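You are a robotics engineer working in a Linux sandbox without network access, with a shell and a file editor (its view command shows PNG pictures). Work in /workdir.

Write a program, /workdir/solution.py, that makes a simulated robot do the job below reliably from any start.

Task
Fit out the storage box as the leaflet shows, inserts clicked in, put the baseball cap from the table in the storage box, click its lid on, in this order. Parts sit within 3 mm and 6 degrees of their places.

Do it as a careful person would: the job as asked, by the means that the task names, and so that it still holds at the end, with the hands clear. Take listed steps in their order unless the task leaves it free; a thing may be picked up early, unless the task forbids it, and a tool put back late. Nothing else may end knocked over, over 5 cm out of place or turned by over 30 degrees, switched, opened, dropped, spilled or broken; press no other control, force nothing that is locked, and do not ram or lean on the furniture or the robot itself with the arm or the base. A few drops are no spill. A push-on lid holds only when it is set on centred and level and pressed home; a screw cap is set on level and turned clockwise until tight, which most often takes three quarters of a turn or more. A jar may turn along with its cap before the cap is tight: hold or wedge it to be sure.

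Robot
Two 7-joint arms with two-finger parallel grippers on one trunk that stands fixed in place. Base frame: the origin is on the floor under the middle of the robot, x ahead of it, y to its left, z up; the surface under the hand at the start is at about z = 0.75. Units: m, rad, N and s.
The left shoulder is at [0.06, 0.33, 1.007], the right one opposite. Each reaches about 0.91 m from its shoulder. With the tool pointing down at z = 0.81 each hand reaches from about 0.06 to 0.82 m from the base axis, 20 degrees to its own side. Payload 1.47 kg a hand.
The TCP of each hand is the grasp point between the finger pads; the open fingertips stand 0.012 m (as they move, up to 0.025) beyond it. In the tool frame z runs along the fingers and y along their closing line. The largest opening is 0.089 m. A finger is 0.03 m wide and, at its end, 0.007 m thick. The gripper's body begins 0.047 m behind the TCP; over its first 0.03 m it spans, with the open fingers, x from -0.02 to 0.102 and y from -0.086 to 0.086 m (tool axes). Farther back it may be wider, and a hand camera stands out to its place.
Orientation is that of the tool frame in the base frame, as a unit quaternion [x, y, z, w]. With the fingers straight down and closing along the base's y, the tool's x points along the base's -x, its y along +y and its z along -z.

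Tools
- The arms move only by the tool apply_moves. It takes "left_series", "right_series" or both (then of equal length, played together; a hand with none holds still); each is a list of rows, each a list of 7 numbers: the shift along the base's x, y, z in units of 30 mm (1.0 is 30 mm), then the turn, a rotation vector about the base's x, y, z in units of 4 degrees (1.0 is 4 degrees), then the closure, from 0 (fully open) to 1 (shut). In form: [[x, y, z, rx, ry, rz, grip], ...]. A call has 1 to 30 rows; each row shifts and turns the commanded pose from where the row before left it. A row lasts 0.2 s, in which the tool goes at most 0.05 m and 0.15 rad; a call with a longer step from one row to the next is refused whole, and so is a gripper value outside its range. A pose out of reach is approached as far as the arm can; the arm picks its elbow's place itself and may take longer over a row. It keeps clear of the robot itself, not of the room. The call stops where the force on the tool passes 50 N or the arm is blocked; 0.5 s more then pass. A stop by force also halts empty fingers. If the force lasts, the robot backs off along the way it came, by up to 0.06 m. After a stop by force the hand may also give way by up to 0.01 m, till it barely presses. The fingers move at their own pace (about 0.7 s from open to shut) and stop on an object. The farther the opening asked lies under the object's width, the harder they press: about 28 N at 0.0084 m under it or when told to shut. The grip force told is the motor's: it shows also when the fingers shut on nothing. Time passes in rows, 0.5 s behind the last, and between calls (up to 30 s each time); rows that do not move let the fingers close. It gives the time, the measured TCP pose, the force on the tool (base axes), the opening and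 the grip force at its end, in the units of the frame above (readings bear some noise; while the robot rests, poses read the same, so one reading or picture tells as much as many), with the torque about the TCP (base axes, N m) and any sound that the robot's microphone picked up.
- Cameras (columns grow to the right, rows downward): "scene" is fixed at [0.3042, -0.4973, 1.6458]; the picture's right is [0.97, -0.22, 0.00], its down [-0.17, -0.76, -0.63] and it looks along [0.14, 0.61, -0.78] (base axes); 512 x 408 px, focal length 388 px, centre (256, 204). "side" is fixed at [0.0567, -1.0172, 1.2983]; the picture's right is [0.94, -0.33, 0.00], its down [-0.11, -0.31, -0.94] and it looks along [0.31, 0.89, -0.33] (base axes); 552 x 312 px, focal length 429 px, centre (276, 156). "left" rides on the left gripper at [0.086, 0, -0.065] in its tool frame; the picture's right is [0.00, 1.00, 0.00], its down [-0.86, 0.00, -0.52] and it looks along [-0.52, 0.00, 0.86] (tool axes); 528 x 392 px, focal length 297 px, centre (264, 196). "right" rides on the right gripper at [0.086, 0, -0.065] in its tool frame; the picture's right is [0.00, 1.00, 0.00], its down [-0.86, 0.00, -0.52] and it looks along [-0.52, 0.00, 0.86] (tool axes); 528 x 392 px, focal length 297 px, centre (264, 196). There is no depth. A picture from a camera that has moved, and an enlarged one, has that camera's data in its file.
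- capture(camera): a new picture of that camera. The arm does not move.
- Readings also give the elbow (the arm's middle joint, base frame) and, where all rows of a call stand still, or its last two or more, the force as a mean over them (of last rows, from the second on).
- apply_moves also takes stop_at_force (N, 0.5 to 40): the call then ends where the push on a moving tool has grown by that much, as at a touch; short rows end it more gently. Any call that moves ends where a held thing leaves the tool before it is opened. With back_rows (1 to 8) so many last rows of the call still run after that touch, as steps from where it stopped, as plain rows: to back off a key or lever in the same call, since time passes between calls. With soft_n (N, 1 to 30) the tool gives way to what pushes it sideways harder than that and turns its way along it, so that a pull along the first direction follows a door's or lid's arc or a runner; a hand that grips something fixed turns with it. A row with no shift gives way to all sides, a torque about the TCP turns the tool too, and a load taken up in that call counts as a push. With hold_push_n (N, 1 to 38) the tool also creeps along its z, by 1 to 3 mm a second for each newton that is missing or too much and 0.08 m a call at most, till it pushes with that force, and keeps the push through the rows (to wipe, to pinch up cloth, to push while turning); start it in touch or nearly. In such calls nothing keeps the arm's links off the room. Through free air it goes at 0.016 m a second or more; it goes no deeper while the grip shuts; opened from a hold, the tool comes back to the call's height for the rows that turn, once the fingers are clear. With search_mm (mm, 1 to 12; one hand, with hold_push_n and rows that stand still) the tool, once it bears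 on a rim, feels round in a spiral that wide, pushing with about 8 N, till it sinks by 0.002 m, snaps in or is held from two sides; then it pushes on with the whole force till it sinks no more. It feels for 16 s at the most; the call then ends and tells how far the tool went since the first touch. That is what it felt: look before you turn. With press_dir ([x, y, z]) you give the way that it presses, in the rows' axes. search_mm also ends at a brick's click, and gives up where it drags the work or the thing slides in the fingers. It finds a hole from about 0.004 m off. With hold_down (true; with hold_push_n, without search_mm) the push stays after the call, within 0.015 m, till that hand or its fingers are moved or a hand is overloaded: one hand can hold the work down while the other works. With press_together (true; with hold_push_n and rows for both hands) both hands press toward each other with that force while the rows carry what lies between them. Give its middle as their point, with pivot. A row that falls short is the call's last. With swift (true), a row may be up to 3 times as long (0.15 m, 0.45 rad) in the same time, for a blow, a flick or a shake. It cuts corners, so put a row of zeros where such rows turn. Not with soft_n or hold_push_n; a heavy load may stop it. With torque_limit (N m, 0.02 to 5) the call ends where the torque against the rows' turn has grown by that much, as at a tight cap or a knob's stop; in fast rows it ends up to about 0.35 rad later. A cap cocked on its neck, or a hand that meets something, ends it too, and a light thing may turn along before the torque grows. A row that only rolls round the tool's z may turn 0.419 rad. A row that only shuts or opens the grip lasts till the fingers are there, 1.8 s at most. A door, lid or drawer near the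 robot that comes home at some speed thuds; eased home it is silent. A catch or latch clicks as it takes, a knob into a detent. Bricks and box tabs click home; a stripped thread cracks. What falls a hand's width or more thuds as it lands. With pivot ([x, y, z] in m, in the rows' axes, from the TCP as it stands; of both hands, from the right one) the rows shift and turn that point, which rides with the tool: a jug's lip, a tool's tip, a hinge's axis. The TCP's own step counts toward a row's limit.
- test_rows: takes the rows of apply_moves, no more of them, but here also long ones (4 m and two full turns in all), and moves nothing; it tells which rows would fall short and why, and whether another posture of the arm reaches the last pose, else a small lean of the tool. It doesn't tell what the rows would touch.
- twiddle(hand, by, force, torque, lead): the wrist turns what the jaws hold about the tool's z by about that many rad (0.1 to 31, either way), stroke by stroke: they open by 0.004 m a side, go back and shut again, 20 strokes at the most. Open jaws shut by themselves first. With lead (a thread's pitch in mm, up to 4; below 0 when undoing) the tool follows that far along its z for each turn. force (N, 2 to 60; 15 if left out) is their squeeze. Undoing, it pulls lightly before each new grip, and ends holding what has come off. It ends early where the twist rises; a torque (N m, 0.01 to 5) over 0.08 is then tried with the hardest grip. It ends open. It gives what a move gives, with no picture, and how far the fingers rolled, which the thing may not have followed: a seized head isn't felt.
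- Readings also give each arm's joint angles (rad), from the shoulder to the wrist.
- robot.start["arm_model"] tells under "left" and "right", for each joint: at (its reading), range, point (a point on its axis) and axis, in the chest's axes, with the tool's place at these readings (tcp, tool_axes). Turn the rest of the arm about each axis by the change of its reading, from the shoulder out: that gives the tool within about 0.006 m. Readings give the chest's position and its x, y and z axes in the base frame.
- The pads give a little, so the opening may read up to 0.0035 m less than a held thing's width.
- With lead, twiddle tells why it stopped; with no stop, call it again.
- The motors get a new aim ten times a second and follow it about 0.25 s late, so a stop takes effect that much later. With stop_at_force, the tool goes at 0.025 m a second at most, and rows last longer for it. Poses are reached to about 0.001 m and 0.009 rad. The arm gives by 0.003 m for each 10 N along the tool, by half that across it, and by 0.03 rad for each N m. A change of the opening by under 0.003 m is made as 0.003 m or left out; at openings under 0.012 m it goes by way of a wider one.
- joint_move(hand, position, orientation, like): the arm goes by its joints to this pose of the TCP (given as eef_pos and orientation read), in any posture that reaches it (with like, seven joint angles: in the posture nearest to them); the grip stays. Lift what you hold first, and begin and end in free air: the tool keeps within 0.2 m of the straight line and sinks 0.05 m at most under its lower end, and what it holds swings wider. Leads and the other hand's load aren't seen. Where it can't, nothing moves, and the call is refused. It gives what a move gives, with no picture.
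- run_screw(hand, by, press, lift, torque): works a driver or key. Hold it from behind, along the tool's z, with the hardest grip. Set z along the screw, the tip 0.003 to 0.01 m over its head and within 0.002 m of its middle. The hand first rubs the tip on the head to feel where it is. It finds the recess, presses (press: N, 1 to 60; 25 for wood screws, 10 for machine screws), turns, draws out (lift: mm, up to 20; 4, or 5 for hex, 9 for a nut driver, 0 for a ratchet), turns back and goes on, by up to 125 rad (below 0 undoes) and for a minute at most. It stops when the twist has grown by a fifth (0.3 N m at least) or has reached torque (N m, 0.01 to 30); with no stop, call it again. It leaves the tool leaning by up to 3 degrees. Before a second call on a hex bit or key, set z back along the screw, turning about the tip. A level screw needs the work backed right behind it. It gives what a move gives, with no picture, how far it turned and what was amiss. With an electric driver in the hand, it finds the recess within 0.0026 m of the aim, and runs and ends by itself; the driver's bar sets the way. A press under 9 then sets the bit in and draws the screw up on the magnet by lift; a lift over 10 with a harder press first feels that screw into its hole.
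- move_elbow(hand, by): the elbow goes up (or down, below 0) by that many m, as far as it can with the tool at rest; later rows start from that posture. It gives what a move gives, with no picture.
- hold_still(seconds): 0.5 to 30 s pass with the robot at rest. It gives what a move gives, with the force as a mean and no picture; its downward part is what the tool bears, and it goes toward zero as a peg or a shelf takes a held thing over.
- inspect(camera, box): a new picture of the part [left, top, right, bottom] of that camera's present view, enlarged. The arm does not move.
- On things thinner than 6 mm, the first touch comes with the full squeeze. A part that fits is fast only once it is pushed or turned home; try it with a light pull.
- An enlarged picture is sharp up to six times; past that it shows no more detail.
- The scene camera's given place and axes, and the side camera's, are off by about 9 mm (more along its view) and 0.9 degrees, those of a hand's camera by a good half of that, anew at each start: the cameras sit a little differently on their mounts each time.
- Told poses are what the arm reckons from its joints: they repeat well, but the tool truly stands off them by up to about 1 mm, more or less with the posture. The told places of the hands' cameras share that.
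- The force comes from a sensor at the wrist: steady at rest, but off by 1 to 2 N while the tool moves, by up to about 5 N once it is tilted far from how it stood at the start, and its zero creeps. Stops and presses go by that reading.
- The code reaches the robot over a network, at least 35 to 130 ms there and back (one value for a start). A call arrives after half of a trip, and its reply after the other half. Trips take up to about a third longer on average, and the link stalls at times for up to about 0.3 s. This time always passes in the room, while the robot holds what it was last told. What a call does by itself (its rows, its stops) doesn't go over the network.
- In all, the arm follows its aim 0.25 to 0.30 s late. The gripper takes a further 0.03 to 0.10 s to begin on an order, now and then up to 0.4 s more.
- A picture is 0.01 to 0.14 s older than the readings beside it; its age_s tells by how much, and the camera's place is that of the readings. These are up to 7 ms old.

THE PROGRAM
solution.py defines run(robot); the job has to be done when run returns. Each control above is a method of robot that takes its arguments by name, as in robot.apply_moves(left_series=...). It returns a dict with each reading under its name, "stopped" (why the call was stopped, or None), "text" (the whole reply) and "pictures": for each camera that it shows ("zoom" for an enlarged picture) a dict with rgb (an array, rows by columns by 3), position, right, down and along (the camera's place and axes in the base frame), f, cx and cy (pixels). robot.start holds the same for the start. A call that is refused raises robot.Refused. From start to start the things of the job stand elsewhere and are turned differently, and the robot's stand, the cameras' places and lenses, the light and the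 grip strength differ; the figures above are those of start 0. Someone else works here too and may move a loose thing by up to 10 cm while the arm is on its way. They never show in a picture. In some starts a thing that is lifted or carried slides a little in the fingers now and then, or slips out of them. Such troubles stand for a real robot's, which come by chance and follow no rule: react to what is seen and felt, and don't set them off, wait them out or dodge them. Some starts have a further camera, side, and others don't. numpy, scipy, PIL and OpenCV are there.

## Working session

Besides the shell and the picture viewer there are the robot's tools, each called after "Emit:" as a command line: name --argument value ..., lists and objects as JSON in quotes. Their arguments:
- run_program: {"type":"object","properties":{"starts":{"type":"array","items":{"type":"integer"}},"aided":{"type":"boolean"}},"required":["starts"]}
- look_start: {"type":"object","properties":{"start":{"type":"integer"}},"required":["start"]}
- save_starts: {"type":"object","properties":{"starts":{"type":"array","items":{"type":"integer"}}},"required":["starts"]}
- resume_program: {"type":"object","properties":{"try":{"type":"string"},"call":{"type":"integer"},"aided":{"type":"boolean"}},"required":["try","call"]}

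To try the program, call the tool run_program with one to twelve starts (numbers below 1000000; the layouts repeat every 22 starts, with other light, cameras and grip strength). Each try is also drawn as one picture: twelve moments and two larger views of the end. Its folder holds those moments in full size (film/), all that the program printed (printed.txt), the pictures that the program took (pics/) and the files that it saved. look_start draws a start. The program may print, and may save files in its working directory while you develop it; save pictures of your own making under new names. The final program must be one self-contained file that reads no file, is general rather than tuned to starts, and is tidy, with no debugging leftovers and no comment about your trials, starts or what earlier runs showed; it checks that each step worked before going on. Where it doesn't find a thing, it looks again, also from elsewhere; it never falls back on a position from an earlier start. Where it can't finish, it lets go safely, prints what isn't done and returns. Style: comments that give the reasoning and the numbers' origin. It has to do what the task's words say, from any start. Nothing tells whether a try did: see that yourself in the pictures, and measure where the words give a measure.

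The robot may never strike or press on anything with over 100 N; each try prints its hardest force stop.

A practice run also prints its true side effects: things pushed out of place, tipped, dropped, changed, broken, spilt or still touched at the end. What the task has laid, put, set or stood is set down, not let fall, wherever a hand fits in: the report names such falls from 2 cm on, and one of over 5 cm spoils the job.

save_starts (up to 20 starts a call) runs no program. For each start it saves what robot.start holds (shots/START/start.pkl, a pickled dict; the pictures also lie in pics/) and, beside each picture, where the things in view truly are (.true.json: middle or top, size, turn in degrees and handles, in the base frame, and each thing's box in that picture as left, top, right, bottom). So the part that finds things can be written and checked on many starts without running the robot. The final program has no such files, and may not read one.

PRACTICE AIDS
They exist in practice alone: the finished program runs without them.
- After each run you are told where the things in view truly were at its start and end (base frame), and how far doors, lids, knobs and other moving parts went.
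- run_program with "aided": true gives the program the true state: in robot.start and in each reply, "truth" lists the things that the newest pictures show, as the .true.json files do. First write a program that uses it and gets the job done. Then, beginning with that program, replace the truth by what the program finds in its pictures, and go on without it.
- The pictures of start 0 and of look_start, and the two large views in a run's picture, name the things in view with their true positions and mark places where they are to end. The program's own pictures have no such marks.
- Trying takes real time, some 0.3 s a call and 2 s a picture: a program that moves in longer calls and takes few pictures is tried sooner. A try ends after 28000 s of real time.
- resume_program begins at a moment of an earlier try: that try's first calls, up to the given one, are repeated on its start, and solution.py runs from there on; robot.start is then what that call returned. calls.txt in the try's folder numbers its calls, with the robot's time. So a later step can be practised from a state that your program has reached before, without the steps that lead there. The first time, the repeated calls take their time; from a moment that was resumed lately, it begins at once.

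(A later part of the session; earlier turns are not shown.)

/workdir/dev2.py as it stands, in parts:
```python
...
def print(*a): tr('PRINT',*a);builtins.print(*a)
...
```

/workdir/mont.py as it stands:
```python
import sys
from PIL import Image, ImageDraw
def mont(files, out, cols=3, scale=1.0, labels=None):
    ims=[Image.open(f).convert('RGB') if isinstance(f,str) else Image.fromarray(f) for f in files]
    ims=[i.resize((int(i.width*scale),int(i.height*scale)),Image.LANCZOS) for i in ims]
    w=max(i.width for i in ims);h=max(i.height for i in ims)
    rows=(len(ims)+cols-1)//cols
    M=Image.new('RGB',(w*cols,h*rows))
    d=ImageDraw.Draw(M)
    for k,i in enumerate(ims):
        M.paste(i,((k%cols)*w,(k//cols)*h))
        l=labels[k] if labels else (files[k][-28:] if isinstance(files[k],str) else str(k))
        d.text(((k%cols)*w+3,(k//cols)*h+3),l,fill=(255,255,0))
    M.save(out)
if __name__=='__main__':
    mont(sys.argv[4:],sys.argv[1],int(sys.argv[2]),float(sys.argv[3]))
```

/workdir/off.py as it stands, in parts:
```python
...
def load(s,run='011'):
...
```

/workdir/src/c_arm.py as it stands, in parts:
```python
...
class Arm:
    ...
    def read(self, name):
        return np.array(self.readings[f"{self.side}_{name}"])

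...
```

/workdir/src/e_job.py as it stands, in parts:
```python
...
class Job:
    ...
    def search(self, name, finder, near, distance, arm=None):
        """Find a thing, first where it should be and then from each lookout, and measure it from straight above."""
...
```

```bash
cd /workdir && cat src/b_find.py
```

```text
# ---------------------------------------------------------------- the things (sizes as measured in pictures)

BOARD = 0.008                 # thickness of the wooden board that the parts are laid out on
BOARD_OUTLINE = rounded_rectangle(0.240, 0.100, 0.001, BOARD)

# The crown support, from the middle of its underside; its y points to the end with the ribs.
PLATE = 0.002
SUPPORT_SIZE = (0.0879, 0.154, 0.0365)              # half width, half length, corner radius
SOCKETS = [(0, -0.036), (0, 0.050)]
SOCKET_TOP = 0.0114
RING_PEGS = [(0, 0.008), (0, 0.092)]
REST_SEAT = (0, -0.098)                             # midway between its two pegs
RIB_X = 0.045
RIBS = [np.array([[x, 0.051 - 0.059 * np.cos(a), PLATE + 0.040 * np.sin(a)] for a in np.linspace(0, np.pi, 15)])
        for x in (-RIB_X, RIB_X)]                   # the crests of its two arches, which are 4 mm thick
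SUPPORT_OUTLINE = rounded_rectangle(*SUPPORT_SIZE, PLATE)
SOCKET_MOUTHS = [np.concatenate(v) for v in zip(*(circle(0.01046, SOCKET_TOP, c, 24) for c in SOCKETS))]

# The box and the lid are clear. What shows of them are thin lines, where the plastic bends.
BOX_FLOOR, BOX_RIM = 0.003, 0.100
BOX_LINES = [(rounded_rectangle(0.0766, 0.1427, 0.0217, 0.0012), "bright"),
             (rounded_rectangle(0.1072, 0.1744, 0.0456, 0.0965), "bright")]
LID_SIZE, LID_TOP = (0.1165, 0.1835, 0.055), 0.015
LID_LINES = [(rounded_rectangle(0.0804, 0.1481, 0.0206, 0.0121), "bright"),
             (rounded_rectangle(0.1150, 0.1802, 0.0536, 0.0054), "dark")]

# Colours, as ranges of the log ratios red/green and blue/green less the table's.
BLUE = ((-0.9, -0.14), (0.07, 0.7))
CEDAR = ((0.36, 0.8), (-0.58, -0.15))
ORANGE = ((0.42, 1.1), (-1.6, -0.62))
WOOD = ((0.0, 0.25), (-0.55, -0.2))
LILAC = ((-0.08, 0.08), (-0.06, 0.1))
PALE = ((-0.12, 0.06), (-0.2, -0.03))
GREEN = ((-0.17, -0.01), (-0.28, -0.06))
PURPLE = ((0.08, 0.45), (0.08, 0.55))


def find_board(views):
    """The board's pose, or None. Its place matters because parts lie both on it and right beside it."""
    def contours(view, _):
        return [Contour(*BOARD_OUTLINE, (view.rgb[..., 1] - view.rgb[..., 2]) / (view.grey + 10), "fall", 0.02)]

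    guesses = []
    for view in views:
        chart = Map(view, TABLE + BOARD, 0.005)
        score = chart.of(view.colour_mask(*WOOD)) - chart.of(view.colour_mask(*LILAC))
        guesses += chart.best_places([(score, BOARD_OUTLINE[0])], range(0, 180, 3), 1, filled=True)
    fits = [fit_pose(views, Pose.level(*guess.t[:2], TABLE, guess.yaw), contours, [0.02, 0.02, 0, 0, 0, 4], (14, 6, 3, 2))
            for guess in guesses]
    pose, _, count = max(fits, key=lambda fit: fit[2], default=(None, 0, 0))
    return pose if count > 50 else None


class Cap:
    """The cap as it lies: its outline, a place on its crown to pinch, and the direction from brim to back."""

    def __init__(self, outline, pinch, yaw):
        self.outline, self.pinch, self.yaw = outline, pinch, yaw
        self.t = (outline.min(axis=0) + outline.max(axis=0)) / 2


def find_cap(view, allowed, z=TABLE + 0.02):
    """The cap, or None. allowed(points) tells where it may lie: the leaflet and the floor are as pale as it is."""
    chart = Map(view, z, 0.002)
    points = chart.point(*np.indices(chart.free.shape)[::-1])
    green, purple = (chart.of(view.colour_mask(*colour)) * allowed(points) for colour in (GREEN, PURPLE))
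    cloth = chart.disc_mean(green + purple, 0.008) > 0.55
    # The flower on the crown's front, 28 mm across, is near the cap's centre of weight.
    flowers = chart.peaks(chart.disc_mean(purple, 0.012) * (chart.disc_mean(green, 0.035, 0.02) > 0.5), 0.25, 0.03, 1)
    if flowers:
        cloth &= np.linalg.norm(points - flowers[0], axis=2) < 0.165
    count, labels, stats, _ = cv2.connectedComponentsWithStats(cloth.astype(np.uint8))
    areas = stats[:, cv2.CC_STAT_AREA] * chart.cell ** 2
    label = chart.value(labels, flowers[0]) if flowers else np.argmax(areas * (np.arange(count) > 0))
    # Spread out it covers 0.033 m^2; the brim rest, which is near in colour, a tenth of that.
    if label == 0 or not 0.011 < areas[label] < 0.05:
        return None
    cloth = points[labels == label]
    middle = cloth.mean(axis=0)
    longest = np.linalg.eigh(np.cov(cloth[:, :2].T))[1][:, 1]
    # The brim's end is blunt and the back tapers, so the cloth is skewed towards the back.
    yaw = bearing(longest * np.sign((((cloth - middle)[:, :2] @ longest) ** 3).sum()))
    outline = cloth[cv2.convexHull(cloth[:, :2].astype(np.float32), returnPoints=False)[:, 0]]
    return Cap(outline, flowers[0] if flowers else middle, yaw)


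def support_contours(view, pose, sockets=True):
    points, normals = SUPPORT_OUTLINE
    # Where the plate's edge faces the camera, its lower rim is the outline.
    facing = ((pose.inverse()(view.camera.t) - points) * normals).sum(axis=1) > 0
    blueness = (view.rgb[..., 2] - view.rgb[..., 0]) / (view.rgb.sum(axis=2) + 30)
    contours = [Contour(points - np.outer(facing, PLATE * UP), normals, blueness, "fall", 0.012)]
    if sockets:
        contours.append(Contour(*SOCKET_MOUTHS, view.grey, "rise", 1.5))
    return contours


def find_support(view):
    """The support's pose, or None. Part of it may be hidden, by the cap or a finger."""
    mask = view.colour_mask(*BLUE)

    def fitted(z, tilts, leeway, reaches):
        chart = Map(view, z, 0.004)
        blue = chart.of(mask)
        if blue.sum() * chart.cell ** 2 < 0.015:                  # under a third of the plate
            return []
        score = np.float32(blue - 0.3 * chart.free * (1 - blue))
        return [fit_pose([view], guess.nudged(np.radians([0, 0, 0, *tilt, 0])), lambda v, p: support_contours(v, p, False), leeway, reaches)
                for guess in chart.best_places([(score, SUPPORT_OUTLINE[0])], range(0, 180, 3), 1, filled=True) for tilt in tilts]

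    fits = fitted(TABLE + BOARD, [(0, 0)], [0.02, 0.02, 0.004, 1, 1, 5], (12, 6, 3, 2))
    if fits and fits[0][1] < 0.8:
        # After a fall it may lie on the box's rim, or slant from there. So free a fit has to be clearly better.
        for z, tilts in ((0.055, [(20, 0), (-20, 0), (0, 35), (0, -35)]), (BOX_RIM, [(0, 0)])):
            fits += [(pose, share - 0.2, count) for pose, share, count
                     in fitted(TABLE + z, tilts, [0.03, 0.03, 0.03, 15, 15, 10], (30, 24, 16, 10, 6, 3, 2))]
    pose, share, count = max(fits, key=lambda fit: fit[1], default=(None, 0, 0))
    if share < 0.4 or count < 40:
        return None
    # The outline is the same both ways round; the sockets' and ribs' edges tell the ends apart.
    log = np.log(cv2.GaussianBlur(view.grey, (0, 0), 0.8) + 10)
    steep = cv2.blur(np.hypot(cv2.Sobel(log, -1, 1, 0), cv2.Sobel(log, -1, 0, 1)), (3, 3))
    steep *= cv2.erode(view.colour_mask((-0.9, -0.05), (0, 0.7)), np.ones((5, 5), np.uint8))
    crests = np.concatenate(RIBS)
    marks = np.r_[SOCKET_MOUTHS[0], crests, crests * [1, 1, 0]]
    return max(pose, pose * Pose.level(0, 0, 0, 180), key=lambda p: view.sample(steep, view.project(p(marks))).sum())


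def line_contours(lines):
    def contours(view, _):
        return [Contour(*line, np.log(view.grey + 10), kind, 0.008) for line, kind in lines]
    return contours


def find_clear(view, lines, z, tilt=0):
    """The pose of the box or the lid by its lines, or None. Its underside is at z, and level unless a
    tilt (degrees) is allowed for."""
    log = np.log(view.grey + 10)
    fine, coarse = cv2.GaussianBlur(log, (0, 0), 0.9), cv2.GaussianBlur(log, (0, 0), 2.5)
    # The lines have some 3 % of contrast. Brighter ones count no more, and the edges of solid things not at all.
    step = np.hypot(cv2.Sobel(coarse, -1, 1, 0), cv2.Sobel(coarse, -1, 0, 1)) / 8 > 0.02
    ridges = np.clip(fine - coarse, -0.012, 0.012) * view.free * (1 - cv2.dilate(step.astype(np.uint8), np.ones((5, 5))))
    charts, layers = [Map(view, z + points[0, 2], 0.002) for (points, _), _ in lines], []
    for chart, ((points, _), kind) in zip(charts, lines):
        # A line counts by how much it stands out, so that folds and clutter, which are lines all over, don't.
        line = np.maximum(ridges if kind == "bright" else -ridges, 0)
        layers.append((chart.of(line - cv2.GaussianBlur(line, (0, 0), 6)), points))
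    # To save time, the turns that point away from the robot are tried before the others.
    for yaws in (range(75, 106), range(106, 255)):
        fits = [fit_pose([view], Pose.level(*guess.t[:2], z, guess.yaw), line_contours(lines),
                         [0.004, 0.004, 0.002, tilt, tilt, 1.5], (5, 3, 2, 2) if tilt else (3, 2, 2))
                for guess in charts[0].best_places(layers, yaws, 8)]
        # Grain alone makes a third of the points agree, the other clear thing or one of two lines up to 0.58.
        fits = [fit for fit in fits if fit[1] > 0.62 and fit[2] > 140]
        if fits:
            pose = max(fits, key=lambda fit: fit[1])[0]
            # Both are the same either way round: their y is taken as the end that points away from the robot.
            pose = pose * Pose.level(0, 0, 0, 180 * (pose.R[0, 1] < 0))
            return pose if tilt else Pose.level(*pose.t[:2], z, pose.yaw)
    return None


def lathe(profile, count=36):
    """The corners of a round solid from its (radius, height) pairs."""
    return np.concatenate([circle(r, z, count=count)[0] for r, z in profile])


def holes(view, pose, radius, z, centres, least):
    """The contours of dark holes through a part with faces at z and -z; none if both are seen too much edge on."""
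    face = unit(pose.inverse()(view.camera.t))[2]
    rims = [circle(radius, np.copysign(z, face), centre, round(radius / 0.00028)) for centre in centres]
    return [Contour(*rim, view.grey, "rise", least) for rim in rims if abs(face) > 0.4]


OVER = Pose(turn([1, 0, 0], 180))


class Part:
    """An insert: its kind, its pose and how well that fitted. Each kind's frame has z along its holes or
    its axis, and its origin `middle` above the underside. Capsules and rings look the same both ways up;
    `sure` tells that z is known to point to the end that has to be on top."""

    def __init__(self, kind, pose, share=0.0, sure=False):
        self.kind, self.pose, self.share, self.sure = kind, pose, share, sure

    @classmethod
    def fitted(cls, kind, view, guesses, leeway, reaches, contours=None):
        fits = [fit_pose([view], guess, contours or kind.contours, leeway, reaches) for guess in guesses]
        pose, share, _ = max(fits, key=lambda fit: fit[1])
        return cls(kind, pose, share)

    @property
    def t(self):
        return self.pose.t

    @property
    def corners(self):
        return self.pose(self.kind.corners)

    @property
    def lying(self):
        """Whether it is on its side. The flatter a part, the nearer to that it has to be to stay there."""
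        if self.kind is Rest:
            return abs(self.pose.R[2, 1]) > 0.8
        return abs(self.pose.R[2, 2]) < {Capsule: 0.7, Ring: 0.5, Support: 0}[self.kind]

    @property
    def upside_down(self):
        return (self.sure or self.kind is Rest) and not self.lying and self.pose.tilt > 90

    @property
    def height(self):
        return self.kind.width if self.lying else 2 * self.kind.middle

    @property
    def yaw(self):
        """The bearing of its length, or of a lying cylinder's axis."""
        if self.kind in (Rest, Support):
            return self.pose.yaw
        return bearing(self.pose.R[:, 2]) if self.lying else 0.0

    def follow(self, earlier):
        """Take over which end is which from an earlier sight of the same part."""
        agreement = self.pose.R[:, 2] @ earlier.pose.R[:, 2]
        self.sure = earlier.sure and abs(agreement) > 0.5
        if agreement < -0.5:
            self.pose = self.pose * OVER

    def overlap(self, view):
        """How well its outline and the patch of its colour in a view cover each other, from 0 to 1."""
        outline = cv2.convexHull(np.round(view.project(self.corners)).astype(np.int32))
        inside = cv2.fillConvexPoly(np.zeros(view.grey.shape, np.uint8), outline, 1)
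        patch = view.colour_mask(*self.kind.colour) * cv2.dilate(inside, np.ones((17, 17), np.uint8))
        return (patch * inside).sum() / max(1, np.maximum(patch, inside).sum())

    def shows_in(self, view):
        """Whether the view has the part's colour over most of where the part should be."""
        pixels = view.project(self.pose(0.7 * self.kind.corners))
        return view.sample(view.colour_mask(*self.kind.colour), pixels).sum() > 0.5 * view.sample(view.free, pixels).sum()


# Each kind tells its width between the jaws, its outlines, and how it can slide when held: the pads fix all
# but the two shifts and the turn in their own plane.

class Support:
    name, width, middle, colour = "crown support", 0.004, 0.0, BLUE
    corners = SUPPORT_OUTLINE[0] * [1, 1, 0]
    slide = (0.001, 0.005, 0.004, 5, 0.7, 0.7)
    contours = held_contours = staticmethod(support_contours)


class Ring:
    name, width, middle, colour = "cedar ring", 0.037, 0.008, CEDAR
    corners = lathe([(0.0189, -0.008), (0.0189, 0.008)])
    slide = (0.003, 0.001, 0.003, 0.5, 4, 0)
    rim = circle(0.0189, 0.008, count=40)

    @classmethod
    def contours(cls, view, pose):
        return [silhouette(view, pose, cls.corners, view.warmth, 1.5)] + holes(view, pose, 0.0055, 0.008, [(0, 0)], 2)

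    @classmethod
    def held_contours(cls, view, pose):
        # The top lies in the gripper's shadow, darker than its side and than anything behind it.
        return cls.contours(view, pose) + [Contour(*cls.rim, np.log(view.grey + 10), "rise", 0.02)]

    @staticmethod
    def guesses(view, z):
        chart = Map(view, z + 0.012, 0.0015)
        cedar = chart.of(view.colour_mask(*CEDAR))
        # The band between hole and edge is cedar all round, which no capsule's fringe or brush handle is.
        score = chart.disc_mean(cedar, 0.016, 0.007) - 0.7 * chart.disc_mean(cedar, 0.030, 0.023)
        return [[Pose.level(*p[:2], z + 0.008)] for p in chart.peaks(score, 0.55, 0.028)]


class Capsule:
    name, width, middle, colour = "drying capsule", 0.020, 0.015, ORANGE
    corners = lathe([(0.0084, -0.015), (0.00995, -0.013), (0.00995, 0.013), (0.0084, 0.015)], 24)
    # The fingers hide its sides, so depth and tilt can't be told apart. What counts is where its foot is.
    slide = (0.004, 0.0005, 0, 0, 0, 0)

    @classmethod
    def contours(cls, view, pose):
        return [silhouette(view, pose, cls.corners, view.warmth, 2.5)]

    @classmethod
    def held_contours(cls, view, pose):
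        whole = silhouette(view, pose, cls.corners, view.warmth, 1.5, 96)
        foot = whole.points[:, 2] < -0.012
        # Below nil the channel would also fall from a socket's dark hollow to its blue rim.
        return [Contour(whole.points[foot], whole.normals[foot], np.maximum(view.warmth, 0), "fall", 1.5, whole.tangents[foot])]

    @staticmethod
    def guesses(view, z):
        chart = Map(view, z + 0.012, 0.001)
        orange = chart.of(view.colour_mask(*ORANGE))
        score = chart.disc_mean(orange, 0.013) - 1.5 * chart.disc_mean(orange, 0.032, 0.024)
        found = []
        for peak in chart.peaks(score, 0.3, 0.022):
            middle, longest = chart.blob(orange, peak, 0.021)
            lying = [Pose(axes_from(heading(longest + a), UP), (*middle, z + 0.010)) for a in (0, -40, 40)]
            found.append(lying + [Pose.level(*middle, z + 0.015)])
        return found


class Rest:
    name, width, middle, colour = "brim rest", 0.032, 0.010, PALE
    slide = (0.003, 0.001, 0.003, 3, 4, 0.5)
    corners = np.array([[s * x, y, z] for s in (-1, 1) for y in (-0.016, 0.016)
                        for x, z in ((0.055, -0.010), (0.055, -0.003), (0.046, 0.003), (0.038, 0.007), (0.029, 0.010))])

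    @classmethod
    def contours(cls, view, pose):
        outline = silhouette(view, pose, cls.corners, np.log(view.grey + 10), 0.012, kind="step")
        return [outline] + holes(view, pose, 0.0045, 0.010, [(-0.022, 0), (0.022, 0)], 1.5)

    held_contours = contours

    @staticmethod
    def guesses(view, z):
        chart = Map(view, z + 0.020, 0.001)
        log = chart.of(np.log(view.grey + 10))
        pale = chart.of(view.colour_mask(*PALE))
        # Two dark holes 44 mm apart, each with the pale grey top all round it.
        depth = chart.disc_mean(log, 0.011, 0.007) - chart.disc_mean(log, 0.003)
        dark = chart.peaks(depth * (chart.disc_mean(pale, 0.011, 0.007) > 0.7), 0.25, 0.012, 30)
        pairs = [(a, b) for k, a in enumerate(dark) for b in dark[:k] if abs(np.linalg.norm(a - b) - 0.044) < 0.005]
        even = np.sqrt(np.maximum(chart.disc_mean(log ** 2, 0.011) - chart.disc_mean(log, 0.011) ** 2, 0))
        tops = [Pose.level(*(a + b) / 2, bearing(a - b)) for a, b in pairs if chart.value(even, (a + b) / 2) < 0.08]
        # With one side on the board's edge it is rolled by up to 22 degrees.
        # Upside down it shows the same holes, and only a close view tells that its ends are then nearer.
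        return [[top * Pose(turn([1, 0, 0], roll)) * Pose(None, -0.010 * UP) * over for roll in (0, -18, 18)
                 for over in (Pose(), OVER)[:1 + (view.pixel_size(top.t) < MM)]] for top in tops]


def find_parts(kind, view, z=TABLE + BOARD / 2):
    """All parts of a kind that the view shows lying about flat on a surface at about that height."""
    parts = [Part.fitted(kind, view, guesses, [0.004, 0.004, 0.004, 6, 6, 6], (4, 2, 2)) for guesses in kind.guesses(view, z)]
    # Any step counts for the rest's outline, so more of it has to agree: screw holes in the robot's stand reach 0.6.
    return [part for part in parts if part.share > (0.66 if kind is Rest else 0.5)]


def find_fallen(kind, view):
    """Rings or brim rests that lie any way, on edge or propped up: patches of their colour that their outline fits."""
    chart = Map(view, TABLE + 0.02, 0.001)
    patches = chart.disc_mean(chart.of(view.colour_mask(*kind.colour)), 0.005) > 0.6
    _, labels, stats, _ = cv2.connectedComponentsWithStats(patches.astype(np.uint8))
    size, found = np.sort(np.ptp(kind.corners, axis=0)) / chart.cell, []
    cut = np.unique(labels[chart.disc_mean(chart.free, 0.004) < 0.99])          # by the picture's edge or a finger
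    for label, (_, _, columns, rows, area) in enumerate(stats):
        if label not in cut and 0.5 * size[0] < area / size[2] < 2 * size[1] and max(columns, rows) < 1.4 * size[2]:
            middle, longest = chart.blob(labels == label)
            pixel = view.project(np.r_[middle, chart.z])
            # Its length lies along the patch, level or slanting, on the floor or up on the support's ribs.
            guesses = [Pose(turn(UP, longest) @ turn([0, 1, 0], pitch) @ turn([1, 0, 0], roll), view.at_height(pixel, TABLE + z))
                       for pitch, z in ((0, 0.018), (0, 0.05), (-30, 0.035), (30, 0.035))
                       for roll in (range(0, 360, 45) if kind is Rest else range(-60, 91, 30))]
            parts = [Part.fitted(kind, view, [guess], [0.004, 0.004, 0.01, 12, 12, 12], (6, 3, 2, 2)) for guess in guesses]
            part = max(parts, key=lambda part: part.share + part.overlap(view))
            if part.share > 0.65 and part.overlap(view) > 0.75 and part.corners[:, 2].min() > TABLE - 0.012:
                found.append(part)
    return found


def find_table_edge(view, lid):
    """The y of the table's left edge, which runs along x; None where the view doesn't show it.
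    It is the first long step beyond the lid's right side to something darker and less blue: the floor."""
    chart = Map(view, TABLE, 0.002)
    points = chart.point(*np.indices(chart.free.shape)[::-1])[2:-2]
    use = chart.free[:-4] & chart.free[4:] & (np.abs(points[..., 0] - lid.t[0] - 0.05) < 0.18)
    darker, greyer = (np.array([np.median(fall[ok]) if ok.sum() > 40 else 0 for fall, ok in zip(m[:-4] - m[4:], use)])
                      for m in (chart.of(np.log(view.grey + 10)), chart.of(view.blue)))
    ys = points[:, 0, 1]
    steps = np.nonzero((darker > 0.07) & (greyer > 0.02) & (ys > lid.t[1] - LID_SIZE[0]))[0]
    return ys[steps[steps < steps[0] + 4]].mean() if len(steps) else None
```

```bash
cd /workdir && cat t46.py; python3 t46.py 040 041 2>&1 | tail -30; cat t49.py; cat off.py
```

```text
import pickle,sys,glob,numpy as np
for f in sorted(sum((glob.glob(f'runs/{r}*/log.pkl') for r in sys.argv[1:]),[])):
    D=pickle.load(open(f,'rb'))['log'];out=[];last=None
    for tag in('place_support','check_inserts','centre_support','close_lid'):
        c=[c for c in D if c['tag'].startswith(tag) and all(any(t['name']==n for t in c['read']['truth']) for n in('storage box','crown support'))]
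        if not c: out.append(' '*28);continue
        b,s=[[t for t in c[-1]['read']['truth'] if t['name']==n][0] for n in('storage box','crown support')]
        d=np.subtract(s['centre'],b['centre'])[:2]*1e3;m=(np.array(b['centre'][:2])-last)*1e3 if last is not None else (0,0);last=np.array(b['centre'][:2])
        out.append('off %3.0f %3.0f box %4.0f %4.0f |'%(*d,*m))
    print(f[5:16].ljust(12),*out)
040_start24  off  -2   0 box    0    0 | off   4  -1 box   -1    0 | off  -1  -1 box   10   -8 | off  -1  -1 box    7    0 |
040_start26  off  -1   2 box    0    0 | off   3   1 box    0    1 | off   0   1 box   10   -5 | off   0   0 box    6    1 |
040_start28  off   0   2 box    0    0 | off   3   2 box    0    0 | off   0   0 box    9   -5 | off   0   0 box    6    0 |
040_start30  off  -1   2 box    0    0 | off   3   0 box    0   -1 | off   0   0 box    9   -7 | off   0  -1 box    6    1 |
040_start31  off  -1   1 box    0    0 |                                                                                       
040_start32  off  -1   1 box    0    0 | off   2   1 box   -1    0 | off   0   0 box    9   -4 | off   0   0 box    0    0 |
040_start34  off   0   1 box    0    0 | off   2   0 box    0    0 | off   1   1 box    7   -6 | off   1   0 box    7    1 |
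040_start36  off  -2   2 box    0    0 | off   1   2 box    0    0 | off   0   0 box    7   -4 | off  -1   0 box    5    0 |
040_start38  off   0   0 box    0    0 | off   1  -2 box    1    0 | off  -1   0 box    8   -8 | off  -1   1 box    5   -6 |
040_start40  off   0   2 box    0    0 | off   2   1 box    0    0 | off  -1   2 box    9   -7 | off  -1   1 box    5   -2 |
040_start42  off   0   1 box    0    0 | off   3   1 box    1    0 | off   1   0 box    8   -6 | off   1   0 box    7    0 |
040_start43  off   0   2 box    0    0 |                                                                                       
041_start27  off  -1   1 box    0    0 | off   3  -4 box    6   -5 | off   1   4 box    9  -11 | off   1   3 box    6    1 |
041_start29  off  -2   0 box    0    0 | off   2  -2 box    0    0 | off   1   1 box    8   -9 | off   0   1 box    6    3 |
041_start31  off  -1   1 box    0    0 | off   4  -1 box   -2   26 | off  -1   0 box   12   -6 | off   0   0 box  -10   20 |
041_start33  off  -1   1 box    0    0 | off   4   1 box    0    0 | off   1   0 box    9   -7 | off   0  -3 box   11   44 |
041_start35  off   0   2 box    0    0 | off   3  -3 box    2   -2 | off  -1   3 box    9   -8 | off   0   4 box    5    0 |
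041_start37  off   0  -1 box    0    0 | off   4   2 box    1   -1 | off   0   0 box   10   -5 | off   1   0 box    7    1 |
041_start39  off   0   0 box    0    0 | off   5  -3 box   -6   32 | off   0   1 box   13   -7 | off   0   1 box    0    0 |
041_start41  off   0   1 box    0    0 |                                                                                       
041_start43  off  -1   2 box    0    0 | off   1   2 box    1    0 | off   0   1 box    8   -4 | off   0   1 box    6   -3 |
041_start44  off  -3   0 box    0    0 | off   4  -2 box  -10   27 | off   0  -1 box   13   -8 | off   0  -2 box    9   15 |
041_start45  off   0   1 box    0    0 | off   4   1 box    0    0 | off   0   1 box   10   -7 | off   0   1 box    6    0 |
041_start47  off  -1   1 box    0    0 | off   4   0 box   -6   29 | off  -1   0 box   12   -6 | off  -1   0 box    0    0 |
from t37 import *
rows=[];meta=[]
u=np.arange(-.016,.01601,.00025)
for o,v in items('fitted.pkl'):
    p=find_support(v)
    if p is None or p.t[2]>.757 or apart(o['sup']['centre'],o['box']['centre'])>.008: continue
    p,sh,_=fit_pose([v],p,support_contours,[0.003,0.003,0.001,0.2,0.2,1],(4,2,2))
    p=Pose.level(*p.t,p.yaw);off=p.R.T@np.r_[np.subtract(o['sup']['centre'],o['box']['centre'])[:2],0]
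    log=np.log(v.grey+10);pr=[]
    for ax,sg,half,run in((0,-1,.1072,.12),(0,1,.1072,.12),(1,-1,.1744,.055),(1,1,.1744,.055)):
        P=np.zeros((len(u),121,3));P[...,ax]=sg*(half+u[:,None])-off[ax];P[...,1-ax]=np.linspace(-run,run,121);P[...,2]=.0965-.0027
        px=v.project(p(P));g=v.sample(log,px);ok=(v.sample(v.free,px)>.99).all(0)
        d=g-gaussian_filter1d(g,14,axis=0);pr.append(np.clip(d[:,ok],-.04,.04).mean(1) if ok.sum()>10 else 0*u)
    rows.append(pr);meta.append((o['run'],o['tag'][:8],off[:2]))
pickle.dump((rows,meta),open('v/prof.pkl','wb'));R=np.array(rows);print(R.shape)
im=np.hstack([np.c_[R[:,k],np.full((len(R),4),-1)] for k in range(4)])
cv2.imwrite('v/a.png',cv2.resize(np.clip(128+im*5000,0,255).astype('u1'),None,fx=2,fy=8,interpolation=cv2.INTER_NEAREST))
import pickle,glob,time
for f in sorted(glob.glob('/workdir/src/[a-e]_*.py')): exec(compile(open(f).read(),f,'exec'))
from mont import mont
np.set_printoptions(precision=2,suppress=True,linewidth=170)
S=(0,1,2,3,4,5,6,7,9,10,14)
_c={}
def load(s,run='011'):
    if (s,run) in _c: return _c[s,run]
    D=pickle.load(open(f'/workdir/runs/{run}_start{s}/log.pkl','rb'));E={}
    for h in('left','right'):
        e=E[h]=Eye();ps=[c for c in D['log'] if c['cam']==h and c['f']<400 and c['last'][h+'_finger_gap']>.088]
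        if not ps: continue
        e.ok=calibrate(e,ps[:3]);balance(e,ps[:2])
    for c in D['log']: c['v']=View(c,E[c['cam']],c['last'][c['cam']+'_eef_pos'],c['last'][c['cam']+'_finger_gap'])
    D['E']=E;_c[s,run]=D
    return D
def truth(c,name): return [t for t in c['read']['truth'] if t['name']==name and 'centre' in t]
def draw(v,pts,k=2,col=(255,255,0),im=None):
    im=cv2.resize(v.rgb,None,fx=k,fy=k,interpolation=cv2.INTER_CUBIC).clip(0,255).astype('u1') if im is None else im
    for u in v.project(pts): cv2.circle(im,tuple(np.round((u+.5)*k-.5).astype(int).tolist()),1,col,-1)
    return im
def loadlog(run):
    D=pickle.load(open(f'/workdir/runs/{run}/log.pkl','rb'))['log']
    for c in D:
        last=[x for x in D if x['cam']==c['cam']][-1]['eye']
        e=Eye();e.mount=Pose(*last[:2]);e.white=last[2]
        c['v']=View(c,e,c['last'][c['cam']+'_eef_pos'],c['last'][c['cam']+'_finger_gap'])
    return D
```

```bash
cd /workdir && for s in 27 35; do echo "== $s"; awk '/==== step 8/{p=1} /==== step 9/{p=0} p' runs/041_start$s/trace.txt | sed -E 's/ +/ /g' | cut -c1-170 | head -48; done
```

```text
== 27
 777 1202.3 ==== step 8 centring the crown support
 777 1202.3 > centre_support
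 778 1204.2 . l apply 1 [0.5887 0.1888 1.0097] F [-0.2 0.5 0.7] g 0.0464 0.1 ['stops so far: 1']
 778 1204.2 > reach_down left P([0.6335 0.1882 0.7834] yaw -0.1 tilt 155.0) . 0.0010
 778 1204.2 > repose P([0.6335 0.1882 0.96 ] yaw -0.1 tilt 155.0)
 779 1205.3 . l joint 0 [0.6337 0.1885 0.9597] F [-0.3 0.7 0.5] g 0.0464 0.1 ['stops so far: 1']
 780 1208.8 . l apply 14 [0.6334 0.1881 0.808 ] F [0. 0.4 0.9] g 0.0464 0.0 ['stops so far: 1']
 781 1210.7 . l apply 6 [0.6333 0.1886 0.7833] F [-0.1 0.5 0.8] g 0.0464 0.1 ['stops so far: 1']
 782 1211.7 . l apply 1 [0.6337 0.1884 0.7839] F [0.1 0.5 2.2] g 0.0365 24.8 ['stops so far: 1']
 783 1213.8 . l apply 7 [0.6332 0.1782 0.784 ] F [-0.5 0.7 1. ] g 0.0365 24.7 ['stops so far: 1']
 784 1215.2 . l apply 4 [0.6342 0.1822 0.7839] F [-0.1 0.3 0.7] g 0.0365 25.2 ['stops so far: 1']
 785 1217.1 . l apply 6 [0.6442 0.182 0.7839] F [-1.1 0.4 0.7] g 0.0365 24.6 ['stops so far: 1']
 786 1218.5 . l apply 4 [0.6405 0.1828 0.784 ] F [-0.4 0.4 0.6] g 0.0365 25.0 ['stops so far: 1']
 787 1219.6 . l apply 2 [0.6401 0.1821 0.7839] F [0.5 1.4 2.7] g 0.0365 24.8 ['stops so far: 1']
 788 1220.7 . l apply 2 [0.6398 0.1818 0.7839] F [-0.1 1. 3.1] g 0.0365 24.9 ['stops so far: 1']
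 789 1221.7 . l apply 2 [0.6401 0.1812 0.7838] F [-1.1 0.1 3.1] g 0.0365 25.3 ['stops so far: 1']
 789 1221.7 > release left 0.0470
 790 1222.8 . l apply 1 [0.6404 0.1827 0.7829] F [-0.2 0.6 0.5] g 0.0477 0.1 ['stops so far: 1']
 791 1225.0 . l apply 8 [0.6403 0.182 0.8279] F [-0.1 0.7 0.2] g 0.0477 0.0 ['stops so far: 1']
 792 1227.1 . l apply 7 [0.6403 0.1824 0.9609] F [-0.3 0.7 0.6] g 0.0477 0.0 ['stops so far: 1']
 793 1228.3 . l apply 1 [0.6406 0.1823 0.9601] F [0. 0.3 0.7] g 0.0887 0.1 ['stops so far: 1']
 793 1228.3 > locate_box
 793 1228.3 > locate_support [0.6297 0.1882 0.7515]
 793 1228.3 > search crown support . [0.6297 0.1882 0.7515] 0.3600 left
 793 1228.3 > look_at [0.6297 0.1882 0.7515] 0.3600 left
 793 1228.3 > repose P([0.5894 0.1882 1.0097] yaw 0.0 tilt 148.8)
 794 1229.5 . l joint 0 [0.5893 0.1886 1.0102] F [-0.3 0.6 0.4] g 0.0887 0.1 ['stops so far: 1']
 795 1230.6 . l apply 2 [0.5898 0.1874 1.0087] F [-0.3 0.6 0.7] g 0.0887 0.1 ['stops so far: 1']
 796 1230.6 PIC 77 left age box [0.635, 0.182, 0.8] y-91.0 t0; support [0.636, 0.186, 0.774] y-90.0 t0; im rest [0.537, 0.185, 0.765] y-90.0 t0; ar ring [0.644, 0.186, 0.
 796 1230.6 < search P([0.6361 0.1841 0.7515] yaw -90.2 tilt 0.2)
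 796 1230.6 < locate_support SupportP([0.6361 0.1841 0.7515] yaw -90.2 tilt 0.2)0.00
== 35
 910 1378.4 ==== step 8 centring the crown support
 910 1378.4 > centre_support
 911 1380.2 . l apply 1 [0.5768 0.2502 1.0098] F [ 0.2 0.3 -1.3] g 0.0476 0.1 ['stops so far: 1']
 911 1380.2 > reach_down left P([0.621 0.2509 0.7825] yaw 1.2 tilt 155.0) . 0.0010
 911 1380.2 > repose P([0.621 0.2509 0.96 ] yaw 1.2 tilt 155.0)
 912 1381.4 . l joint 0 [0.6214 0.2506 0.9602] F [ 0.3 -0.2 -1. ] g 0.0476 0.0 ['stops so far: 1']
 913 1384.8 . l apply 14 [0.621 0.2514 0.8062] F [ 0.4 0.2 -0.9] g 0.0476 0.0 ['stops so far: 1']
 914 1386.7 . l apply 6 [0.6214 0.2502 0.7829] F [ 0.2 0.2 -1.3] g 0.0476 0.1 ['stops so far: 1']
 915 1387.8 . l apply 2 [0.6207 0.2507 0.783 ] F [ 0.4 0.1 -1.2] g 0.0476 0.0 ['stops so far: 1']
 916 1388.8 . l apply 1 [0.6207 0.2509 0.7834] F [ 0.3 0.5 -0.4] g 0.038 27.8 ['stops so far: 1']
 917 1390.9 . l apply 7 [0.6208 0.2414 0.7835] F [0.3 1.5 1.8] g 0.038 28.2 ['stops so far: 1']
 918 1392.1 . l apply 3 [0.6205 0.2432 0.7835] F [ 1. -1. 1.5] g 0.038 27.9 ['stops so far: 1']
 919 1393.2 . l apply 2 [0.6205 0.2444 0.7833] F [ 0.6 -1. 1.5] g 0.038 27.7 ['stops so far: 1']
 920 1394.2 . l apply 2 [0.6206 0.2457 0.7834] F [-0.3 -0.7 2.4] g 0.038 27.4 ['stops so far: 1']
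 921 1395.3 . l apply 2 [0.6208 0.2457 0.7834] F [-1. 0.1 2.3] g 0.038 28.3 ['stops so far: 1']
 922 1397.1 . l apply 6 [0.631 0.2461 0.7836] F [-1.8 0.5 2.8] g 0.038 27.9 ['stops so far: 1']
 923 1398.6 . l apply 4 [0.6278 0.2455 0.7836] F [1.5 0.8 1.2] g 0.038 28.0 ['stops so far: 1']
 924 1399.6 . l apply 2 [0.6268 0.2456 0.7834] F [ 1.5 -0.1 1.3] g 0.038 28.2 ['stops so far: 1']
 924 1399.6 > release left 0.0470
 925 1400.7 . l apply 1 [0.6262 0.2455 0.7827] F [ 0.5 -0.2 -0.3] g 0.0467 0.0 ['stops so far: 1']
 926 1402.9 . l apply 8 [0.6264 0.2458 0.8272] F [ 0.4 0. -1.3] g 0.0467 0.1 ['stops so far: 1']
 927 1405.0 . l apply 7 [0.6261 0.2455 0.9601] F [ 0.2 0.2 -1.4] g 0.0467 0.0 ['stops so far: 1']
 928 1406.2 . l apply 1 [0.6262 0.2455 0.9599] F [ 0.1 0.2 -1.2] g 0.0887 0.1 ['stops so far: 1']
 928 1406.2 > locate_box
 928 1406.2 > locate_support [0.6173 0.2508 0.7506]
 928 1406.2 > search crown support . [0.6173 0.2508 0.7506] 0.3600 left
 928 1406.2 > look_at [0.6173 0.2508 0.7506] 0.3600 left
 928 1406.2 > repose P([0.5769 0.2508 1.0097] yaw 0.0 tilt 148.8)
 929 1407.4 . l joint 0 [0.5766 0.2509 1.0092] F [ 0.3 0.3 -1.3] g 0.0887 0.0 ['stops so far: 1']
 930 1408.4 . l apply 2 [0.5769 0.2509 1.0102] F [ 0.4 0.3 -1.5] g 0.0887 0.0 ['stops so far: 1']
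 931 1408.4 PIC 101 left age box [0.623, 0.246, 0.8] y-89.0 t0; support [0.622, 0.249, 0.774] y-88.0 t0; im rest [0.524, 0.246, 0.765] y-88.0 t0; ar ring [0.63, 0.249, 0.
 931 1408.4 < search P([0.6224 0.2487 0.7507] yaw -88.3 tilt 0.2)
 931 1408.4 < locate_support SupportP([0.6224 0.2487 0.7507] yaw -88.3 tilt 0.2)0.00
```

```bash
cd /workdir && cat > t50.py <<'E'
import glob,re,numpy as np
for f in sorted(glob.glob('runs/04[01]_*/trace.txt')):
    L=open(f).read().split('\n');i=[k for k,l in enumerate(L) if '> centre_support' in l]
    if not i: continue
    i=i[-1];j=[k for k in range(i,len(L)) if '< locate_support' in L[k]][0]
    p=lambda l:np.array(re.search(r'\[([-\d. ]+)\]',l).group(1).split(),float)
    before=p([l for l in L[i:j] if '> locate_support' in l][0]);after=p(L[j])
    mv=[l for l in L[i:j] if ' . l apply' in l]
    held=[l for l in mv if float(re.search(r' g ([\d.]+) ([\d.]+)',l).group(2))>5]
    F=lambda l:np.array(re.search(r'F \[([-\d. ]+)\]',l).group(1).split(),float)
    k=mv.index(held[0]);free=F(mv[k-1]);rel=mv[mv.index(held[-1])+1]
    print(f[5:16].ljust(12),'vis',np.round((after-before)[:2]*1e3,1),'hand',np.round((p(held[-1])-p(mv[k-1]))[:2]*1e3,1),'rel',np.round((p(rel)-p(held[-1]))*1e3,1),'Fz',[round(F(l)[2]-free[2],1) for l in held].__repr__().replace('np.float64','').replace('(','').replace(')',''),re.search(r' g ([\d.]+)',held[0]).group(1),re.search(r' g ([\d.]+)',held[-1]).group(1))
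E
python3 t50.py
```

```text
040_start24  vis [ 5.  -7.9] hand [ 5.4 -5.7] rel [-0.2 -0.5 -1.2] Fz [1.0, -0.2, 1.9, 2.4, 2.5, 3.0, 3.2, 4.2, 3.4, 2.6, 2.6, 2.6] 0.0372 0.0372
040_start26  vis [ 6.6 -6.1] hand [ 6.3 -5.7] rel [0.4 0.  0.5] Fz [0.0, -0.2, -0.1, -0.1, -0.1, -0.2, -0.1, 0.0, -0.4, -0.4, -0.4, -0.1] 0.0377 0.0377
040_start28  vis [ 7.  -6.3] hand [ 6.4 -5.5] rel [0. 0. 0.] Fz [0.8, 0.1, 0.2, 0.2, 0.1, 0.2, 0.3, 0.2] 0.0376 0.0376
040_start30  vis [ 6.4 -7.5] hand [ 6.4 -6.2] rel [-0.3  0.1 -0.2] Fz [1.7, 3.2, 3.0, 2.5, 3.0, 4.2, 4.0, 5.1, 4.7, 4.3, 3.8, 2.8, 2.6, 3.2, 3.8] 0.0364 0.0364
040_start32  vis [ 6.4 -5. ] hand [ 6.2 -5.5] rel [0. 0. 0.] Fz [1.3, 2.9, 2.5, 2.8, 2.6, 3.7, 5.9, 4.4, 4.1, 2.3, 2.5, 0.9, 0.1] 0.038 0.038
040_start34  vis [ 6.  -5.7] hand [ 5.6 -5.7] rel [ 0.2 -0.6  0.2] Fz [1.2, -0.1, -0.3, 0.1, -0.1] 0.036 0.036
040_start36  vis [ 5.7 -6.2] hand [ 5.7 -6. ] rel [0.6 0.4 0.7] Fz [0.8, 3.0, 3.2, 0.3, 0.1, 0.0, 0.0, 0.0, -1.8, -1.4, -2.1] 0.0365 0.0365
040_start38  vis [ 6.1 -5.9] hand [ 6.1 -5.4] rel [ 0.4 -1.   0.2] Fz [1.0, -0.3, -0.1, -0.1, -0.1, -0.3, -0.3, -0.3, -0.2, -0.3] 0.0381 0.0381
040_start40  vis [ 5.8 -6.5] hand [ 6.  -4.9] rel [-0.4  0.  -0.2] Fz [-0.3, 0.0, 0.0, 2.1, 2.4, 2.7, 2.9, 4.5, 3.5, 4.4, 4.9, 4.8, 3.8, 3.8, 4.1, 4.1, 4.4] 0.0361 0.0361
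040_start42  vis [ 5.6 -7.3] hand [ 6.2 -5.8] rel [0. 0. 0.] Fz [0.2, 0.2, 0.1, -0.2, 0.3] 0.0377 0.0377
041_start27  vis [ 6.4 -4.1] hand [ 6.8 -7.4] rel [ 0.3  1.5 -0.9] Fz [1.4, 0.2, -0.1, -0.1, -0.2, 1.9, 2.3, 2.3] 0.0365 0.0365
041_start29  vis [ 7.5 -6.1] hand [ 7.  -5.2] rel [0.1 0.1 0.2] Fz [2.2, 2.7, 3.0, 3.0, 3.0, 2.7, 2.4, 0.7, -0.1, 0.0, -0.3, -0.2] 0.0364 0.0364
041_start31  vis [ 7.5 -5.3] hand [ 7.6 -5. ] rel [-0.1 -0.1 -0.1] Fz [2.6, 3.8, 3.5, 2.9, 5.2, 5.7, 4.7, 5.0, 4.6, 3.4, 3.1, 4.1, 4.1] 0.0363 0.0363
041_start33  vis [ 6.3 -7.5] hand [ 6.3 -6.2] rel [-0.1  0.   0. ] Fz [0.2, -0.2, 0.0, -0.1, 0.0] 0.0376 0.0376
041_start35  vis [ 5.1 -2.1] hand [ 6.1 -5.1] rel [-0.6 -0.1 -0.7] Fz [0.8, 3.0, 2.7, 2.7, 3.6, 3.5, 4.0, 2.4, 2.5] 0.038 0.038
041_start37  vis [ 5.8 -6.7] hand [ 6.4 -6.6] rel [0.3 0.  0.4] Fz [0.1, -0.3, -0.1, -0.4, -0.3, -0.3, 0.0, 0.0, -0.2] 0.0375 0.0375
041_start39  vis [ 8.3 -3.9] hand [ 7.7 -4.3] rel [0.1 0.  0. ] Fz [0.2, -0.5, -0.4, -0.3, 0.0, -0.2, -0.1, -0.3] 0.0381 0.0381
041_start43  vis [ 6.6 -5. ] hand [ 5.3 -4.2] rel [0.  0.  0.1] Fz [2.2, 2.4, 3.0, 0.6, 0.0, 0.0, 0.2, -0.2, -0.3] 0.0376 0.0376
041_start44  vis [ 8.7 -7.7] hand [ 7.4 -4.4] rel [0. 0. 0.] Fz [0.9, 2.4, 2.0, 2.2, 0.3, -0.4, -0.5, -0.7] 0.0371 0.0371
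041_start45  vis [ 6.  -6.5] hand [ 5.8 -6. ] rel [0.  0.1 0. ] Fz [0.2, 0.1, -0.1, 0.0, -0.2, 0.2, -0.2, -0.1, 0.0] 0.0363 0.0363
041_start47  vis [ 7.6 -5.3] hand [ 7.2 -4.1] rel [ 0.1 -0.5  0.5] Fz [1.0, 0.5, 0.1, -0.2, -0.4, -0.1, -0.5, -0.6, -0.3, 0.1, -1.4, -1.7, -0.3] 0.0371 0.0371
```

```bash
cd /workdir && cat t37.py | head -30; cat t47.py t48.py | head -60; python3 - <<'E'
import pickle,numpy as np
rows,meta=pickle.load(open('/workdir/v/prof.pkl','rb'));R=np.array(rows);print(R.shape)
u=np.arange(-.016,.01601,.00025)*1e3
for k in (0,1): print(np.round(R[:,k].mean(0)[::2]*1e3).astype(int))
print(u[::2])
E
```

```text
from off import *
def items(f):
    for o in pickle.load(open(f,'rb')):
        e=Eye();e.mount=Pose(*o['eye'][:2]);e.white=o['eye'][2]
        yield o,View(o['pic'],e,o['tcp'],o['gap'])
def in_hand(view,kind,held):
    tool=view.tool
    guesses = [tool * held.nudged(np.multiply(kind.slide, [k, k, 0, 0, 0, 0])) for k in (0, -1.5, 1.5)]
    return Part.fitted(kind, view, guesses, kind.slide, (10, 5, 2, 2), kind.held_contours)
def nominal(kind):
    p=Part(kind,Pose.level(0,0,kind.middle));return next(proper_grips(p,True)).held
if __name__=='__main__':
  import sys
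  for kind in [globals()[n] for n in sys.argv[1:]]:
    E=[];held=nominal(kind)
    for o,v in items('hands.pkl'):
        if o['kind']!=kind.__name__: continue
        t=min([t for t in o['truth'] if t['name']==kind.name],key=lambda t:np.linalg.norm(t['centre']-v.tool.t),default=None)
        if t is None: continue
        p=in_hand(v,kind,held);e=(p.t-t['centre'])*1e3;E.append(np.r_[e,p.share,p.pose.tilt-min(t['tilt'],180-t['tilt'])])
        if np.abs(e).max()>2.2 or p.share<.6 or abs(E[-1][4])>3: print(o['run'],o['k'],e,'%.2f'%p.share,'tilt %.1f'%p.pose.tilt,t['tilt'])
    E=np.array(E);print(kind.name,len(E),'mean',E.mean(0),'sd',E.std(0))
from off import *
ims=[]
for run in('041_start27','041_start35','041_start45','040_start26'):
    c=[c for c in loadlog(run) if c['tag'].startswith('centre_support')][-1];v=c['v']
    g=v.rgb;lo,hi=np.percentile(v.grey,[45,97]);ims.append(np.clip((g-lo*.8)/(hi-lo*.8)*230,0,255).astype('u1')[:,90:440])
cv2.imwrite('v/a.png',cv2.resize(np.vstack([np.hstack(ims[:2]),np.hstack(ims[2:])]),None,fx=1.7,fy=1.7,interpolation=cv2.INTER_CUBIC)[...,::-1])
from off import *
out=[]
for f in sorted(glob.glob('runs/0[34][701]_*/log.pkl')):
    run=f.split('/')[1]
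    if run[:3] not in('037','040','041') or run=='040_start40': continue
    D=pickle.load(open(f,'rb'))['log']
    for n,c in enumerate(D):
        if c['tag'].endswith('locate_support/search/look_at') and c['tag'].startswith(('check_ins','centre_sup','place_support/lay','place_support/locate_sup')) and truth(c,'storage box') and truth(c,'crown support'):
            out.append(dict(run=run,k=n,tag=c['tag'],pic={k:c[k] for k in('rgb','right','down','along','f','cx','cy')},eye=c['eye'],tcp=c['last']['left_eef_pos'],gap=c['last']['left_finger_gap'],box=truth(c,'storage box')[0],sup=truth(c,'crown support')[0]))
pickle.dump(out,open('fitted.pkl','wb'));print(len(out))
(88, 4, 129)
[  0   0   0   0   0   0   0   0   0   0   0   0   0   0   0   0  -1  -1
  -2  -2  -3  -5  -7 -10 -13 -18 -23 -27 -26 -22 -14  -6   1   6  13  20
  23  25  27  28  25  20  13   4  -5  -9  -8  -6  -5  -5  -4  -3  -2  -2
  -1  -1   0   0   0   0   0   0   0   0   0]
[  4   4   3   3   2   2   1   1   0   0   0  -1  -1  -2  -3  -4  -5  -6
  -7  -8  -9 -10 -10  -4   5  14  21  28  31  33  30  23  13   1  -7 -11
  -7   2  12  18  20  16   9   2  -7 -13 -15 -14 -12 -10  -8  -6  -4  -2
   0   1   2   3   3   2   1  -1  -2  -4  -5]
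[-1.60000000e+01 -1.55000000e+01 -1.50000000e+01 -1.45000000e+01
 -1.40000000e+01 -1.35000000e+01 -1.30000000e+01 -1.25000000e+01
 -1.20000000e+01 -1.15000000e+01 -1.10000000e+01 -1.05000000e+01
 -1.00000000e+01 -9.50000000e+00 -9.00000000e+00 -8.50000000e+00
 -8.00000000e+00 -7.50000000e+00 -7.00000000e+00 -6.50000000e+00
 -6.00000000e+00 -5.50000000e+00 -5.00000000e+00 -4.50000000e+00
 -4.00000000e+00 -3.50000000e+00 -3.00000000e+00 -2.50000000e+00
 -2.00000000e+00 -1.50000000e+00 -1.00000000e+00 -5.00000000e-01
  1.38777878e-14  5.00000000e-01  1.00000000e+00  1.50000000e+00
  2.00000000e+00  2.50000000e+00  3.00000000e+00  3.50000000e+00
  4.00000000e+00  4.50000000e+00  5.00000000e+00  5.50000000e+00
  6.00000000e+00  6.50000000e+00  7.00000000e+00  7.50000000e+00
  8.00000000e+00  8.50000000e+00  9.00000000e+00  9.50000000e+00
  1.00000000e+01  1.05000000e+01  1.10000000e+01  1.15000000e+01
  1.20000000e+01  1.25000000e+01  1.30000000e+01  1.35000000e+01
  1.40000000e+01  1.45000000e+01  1.50000000e+01  1.55000000e+01
  1.60000000e+01]
```

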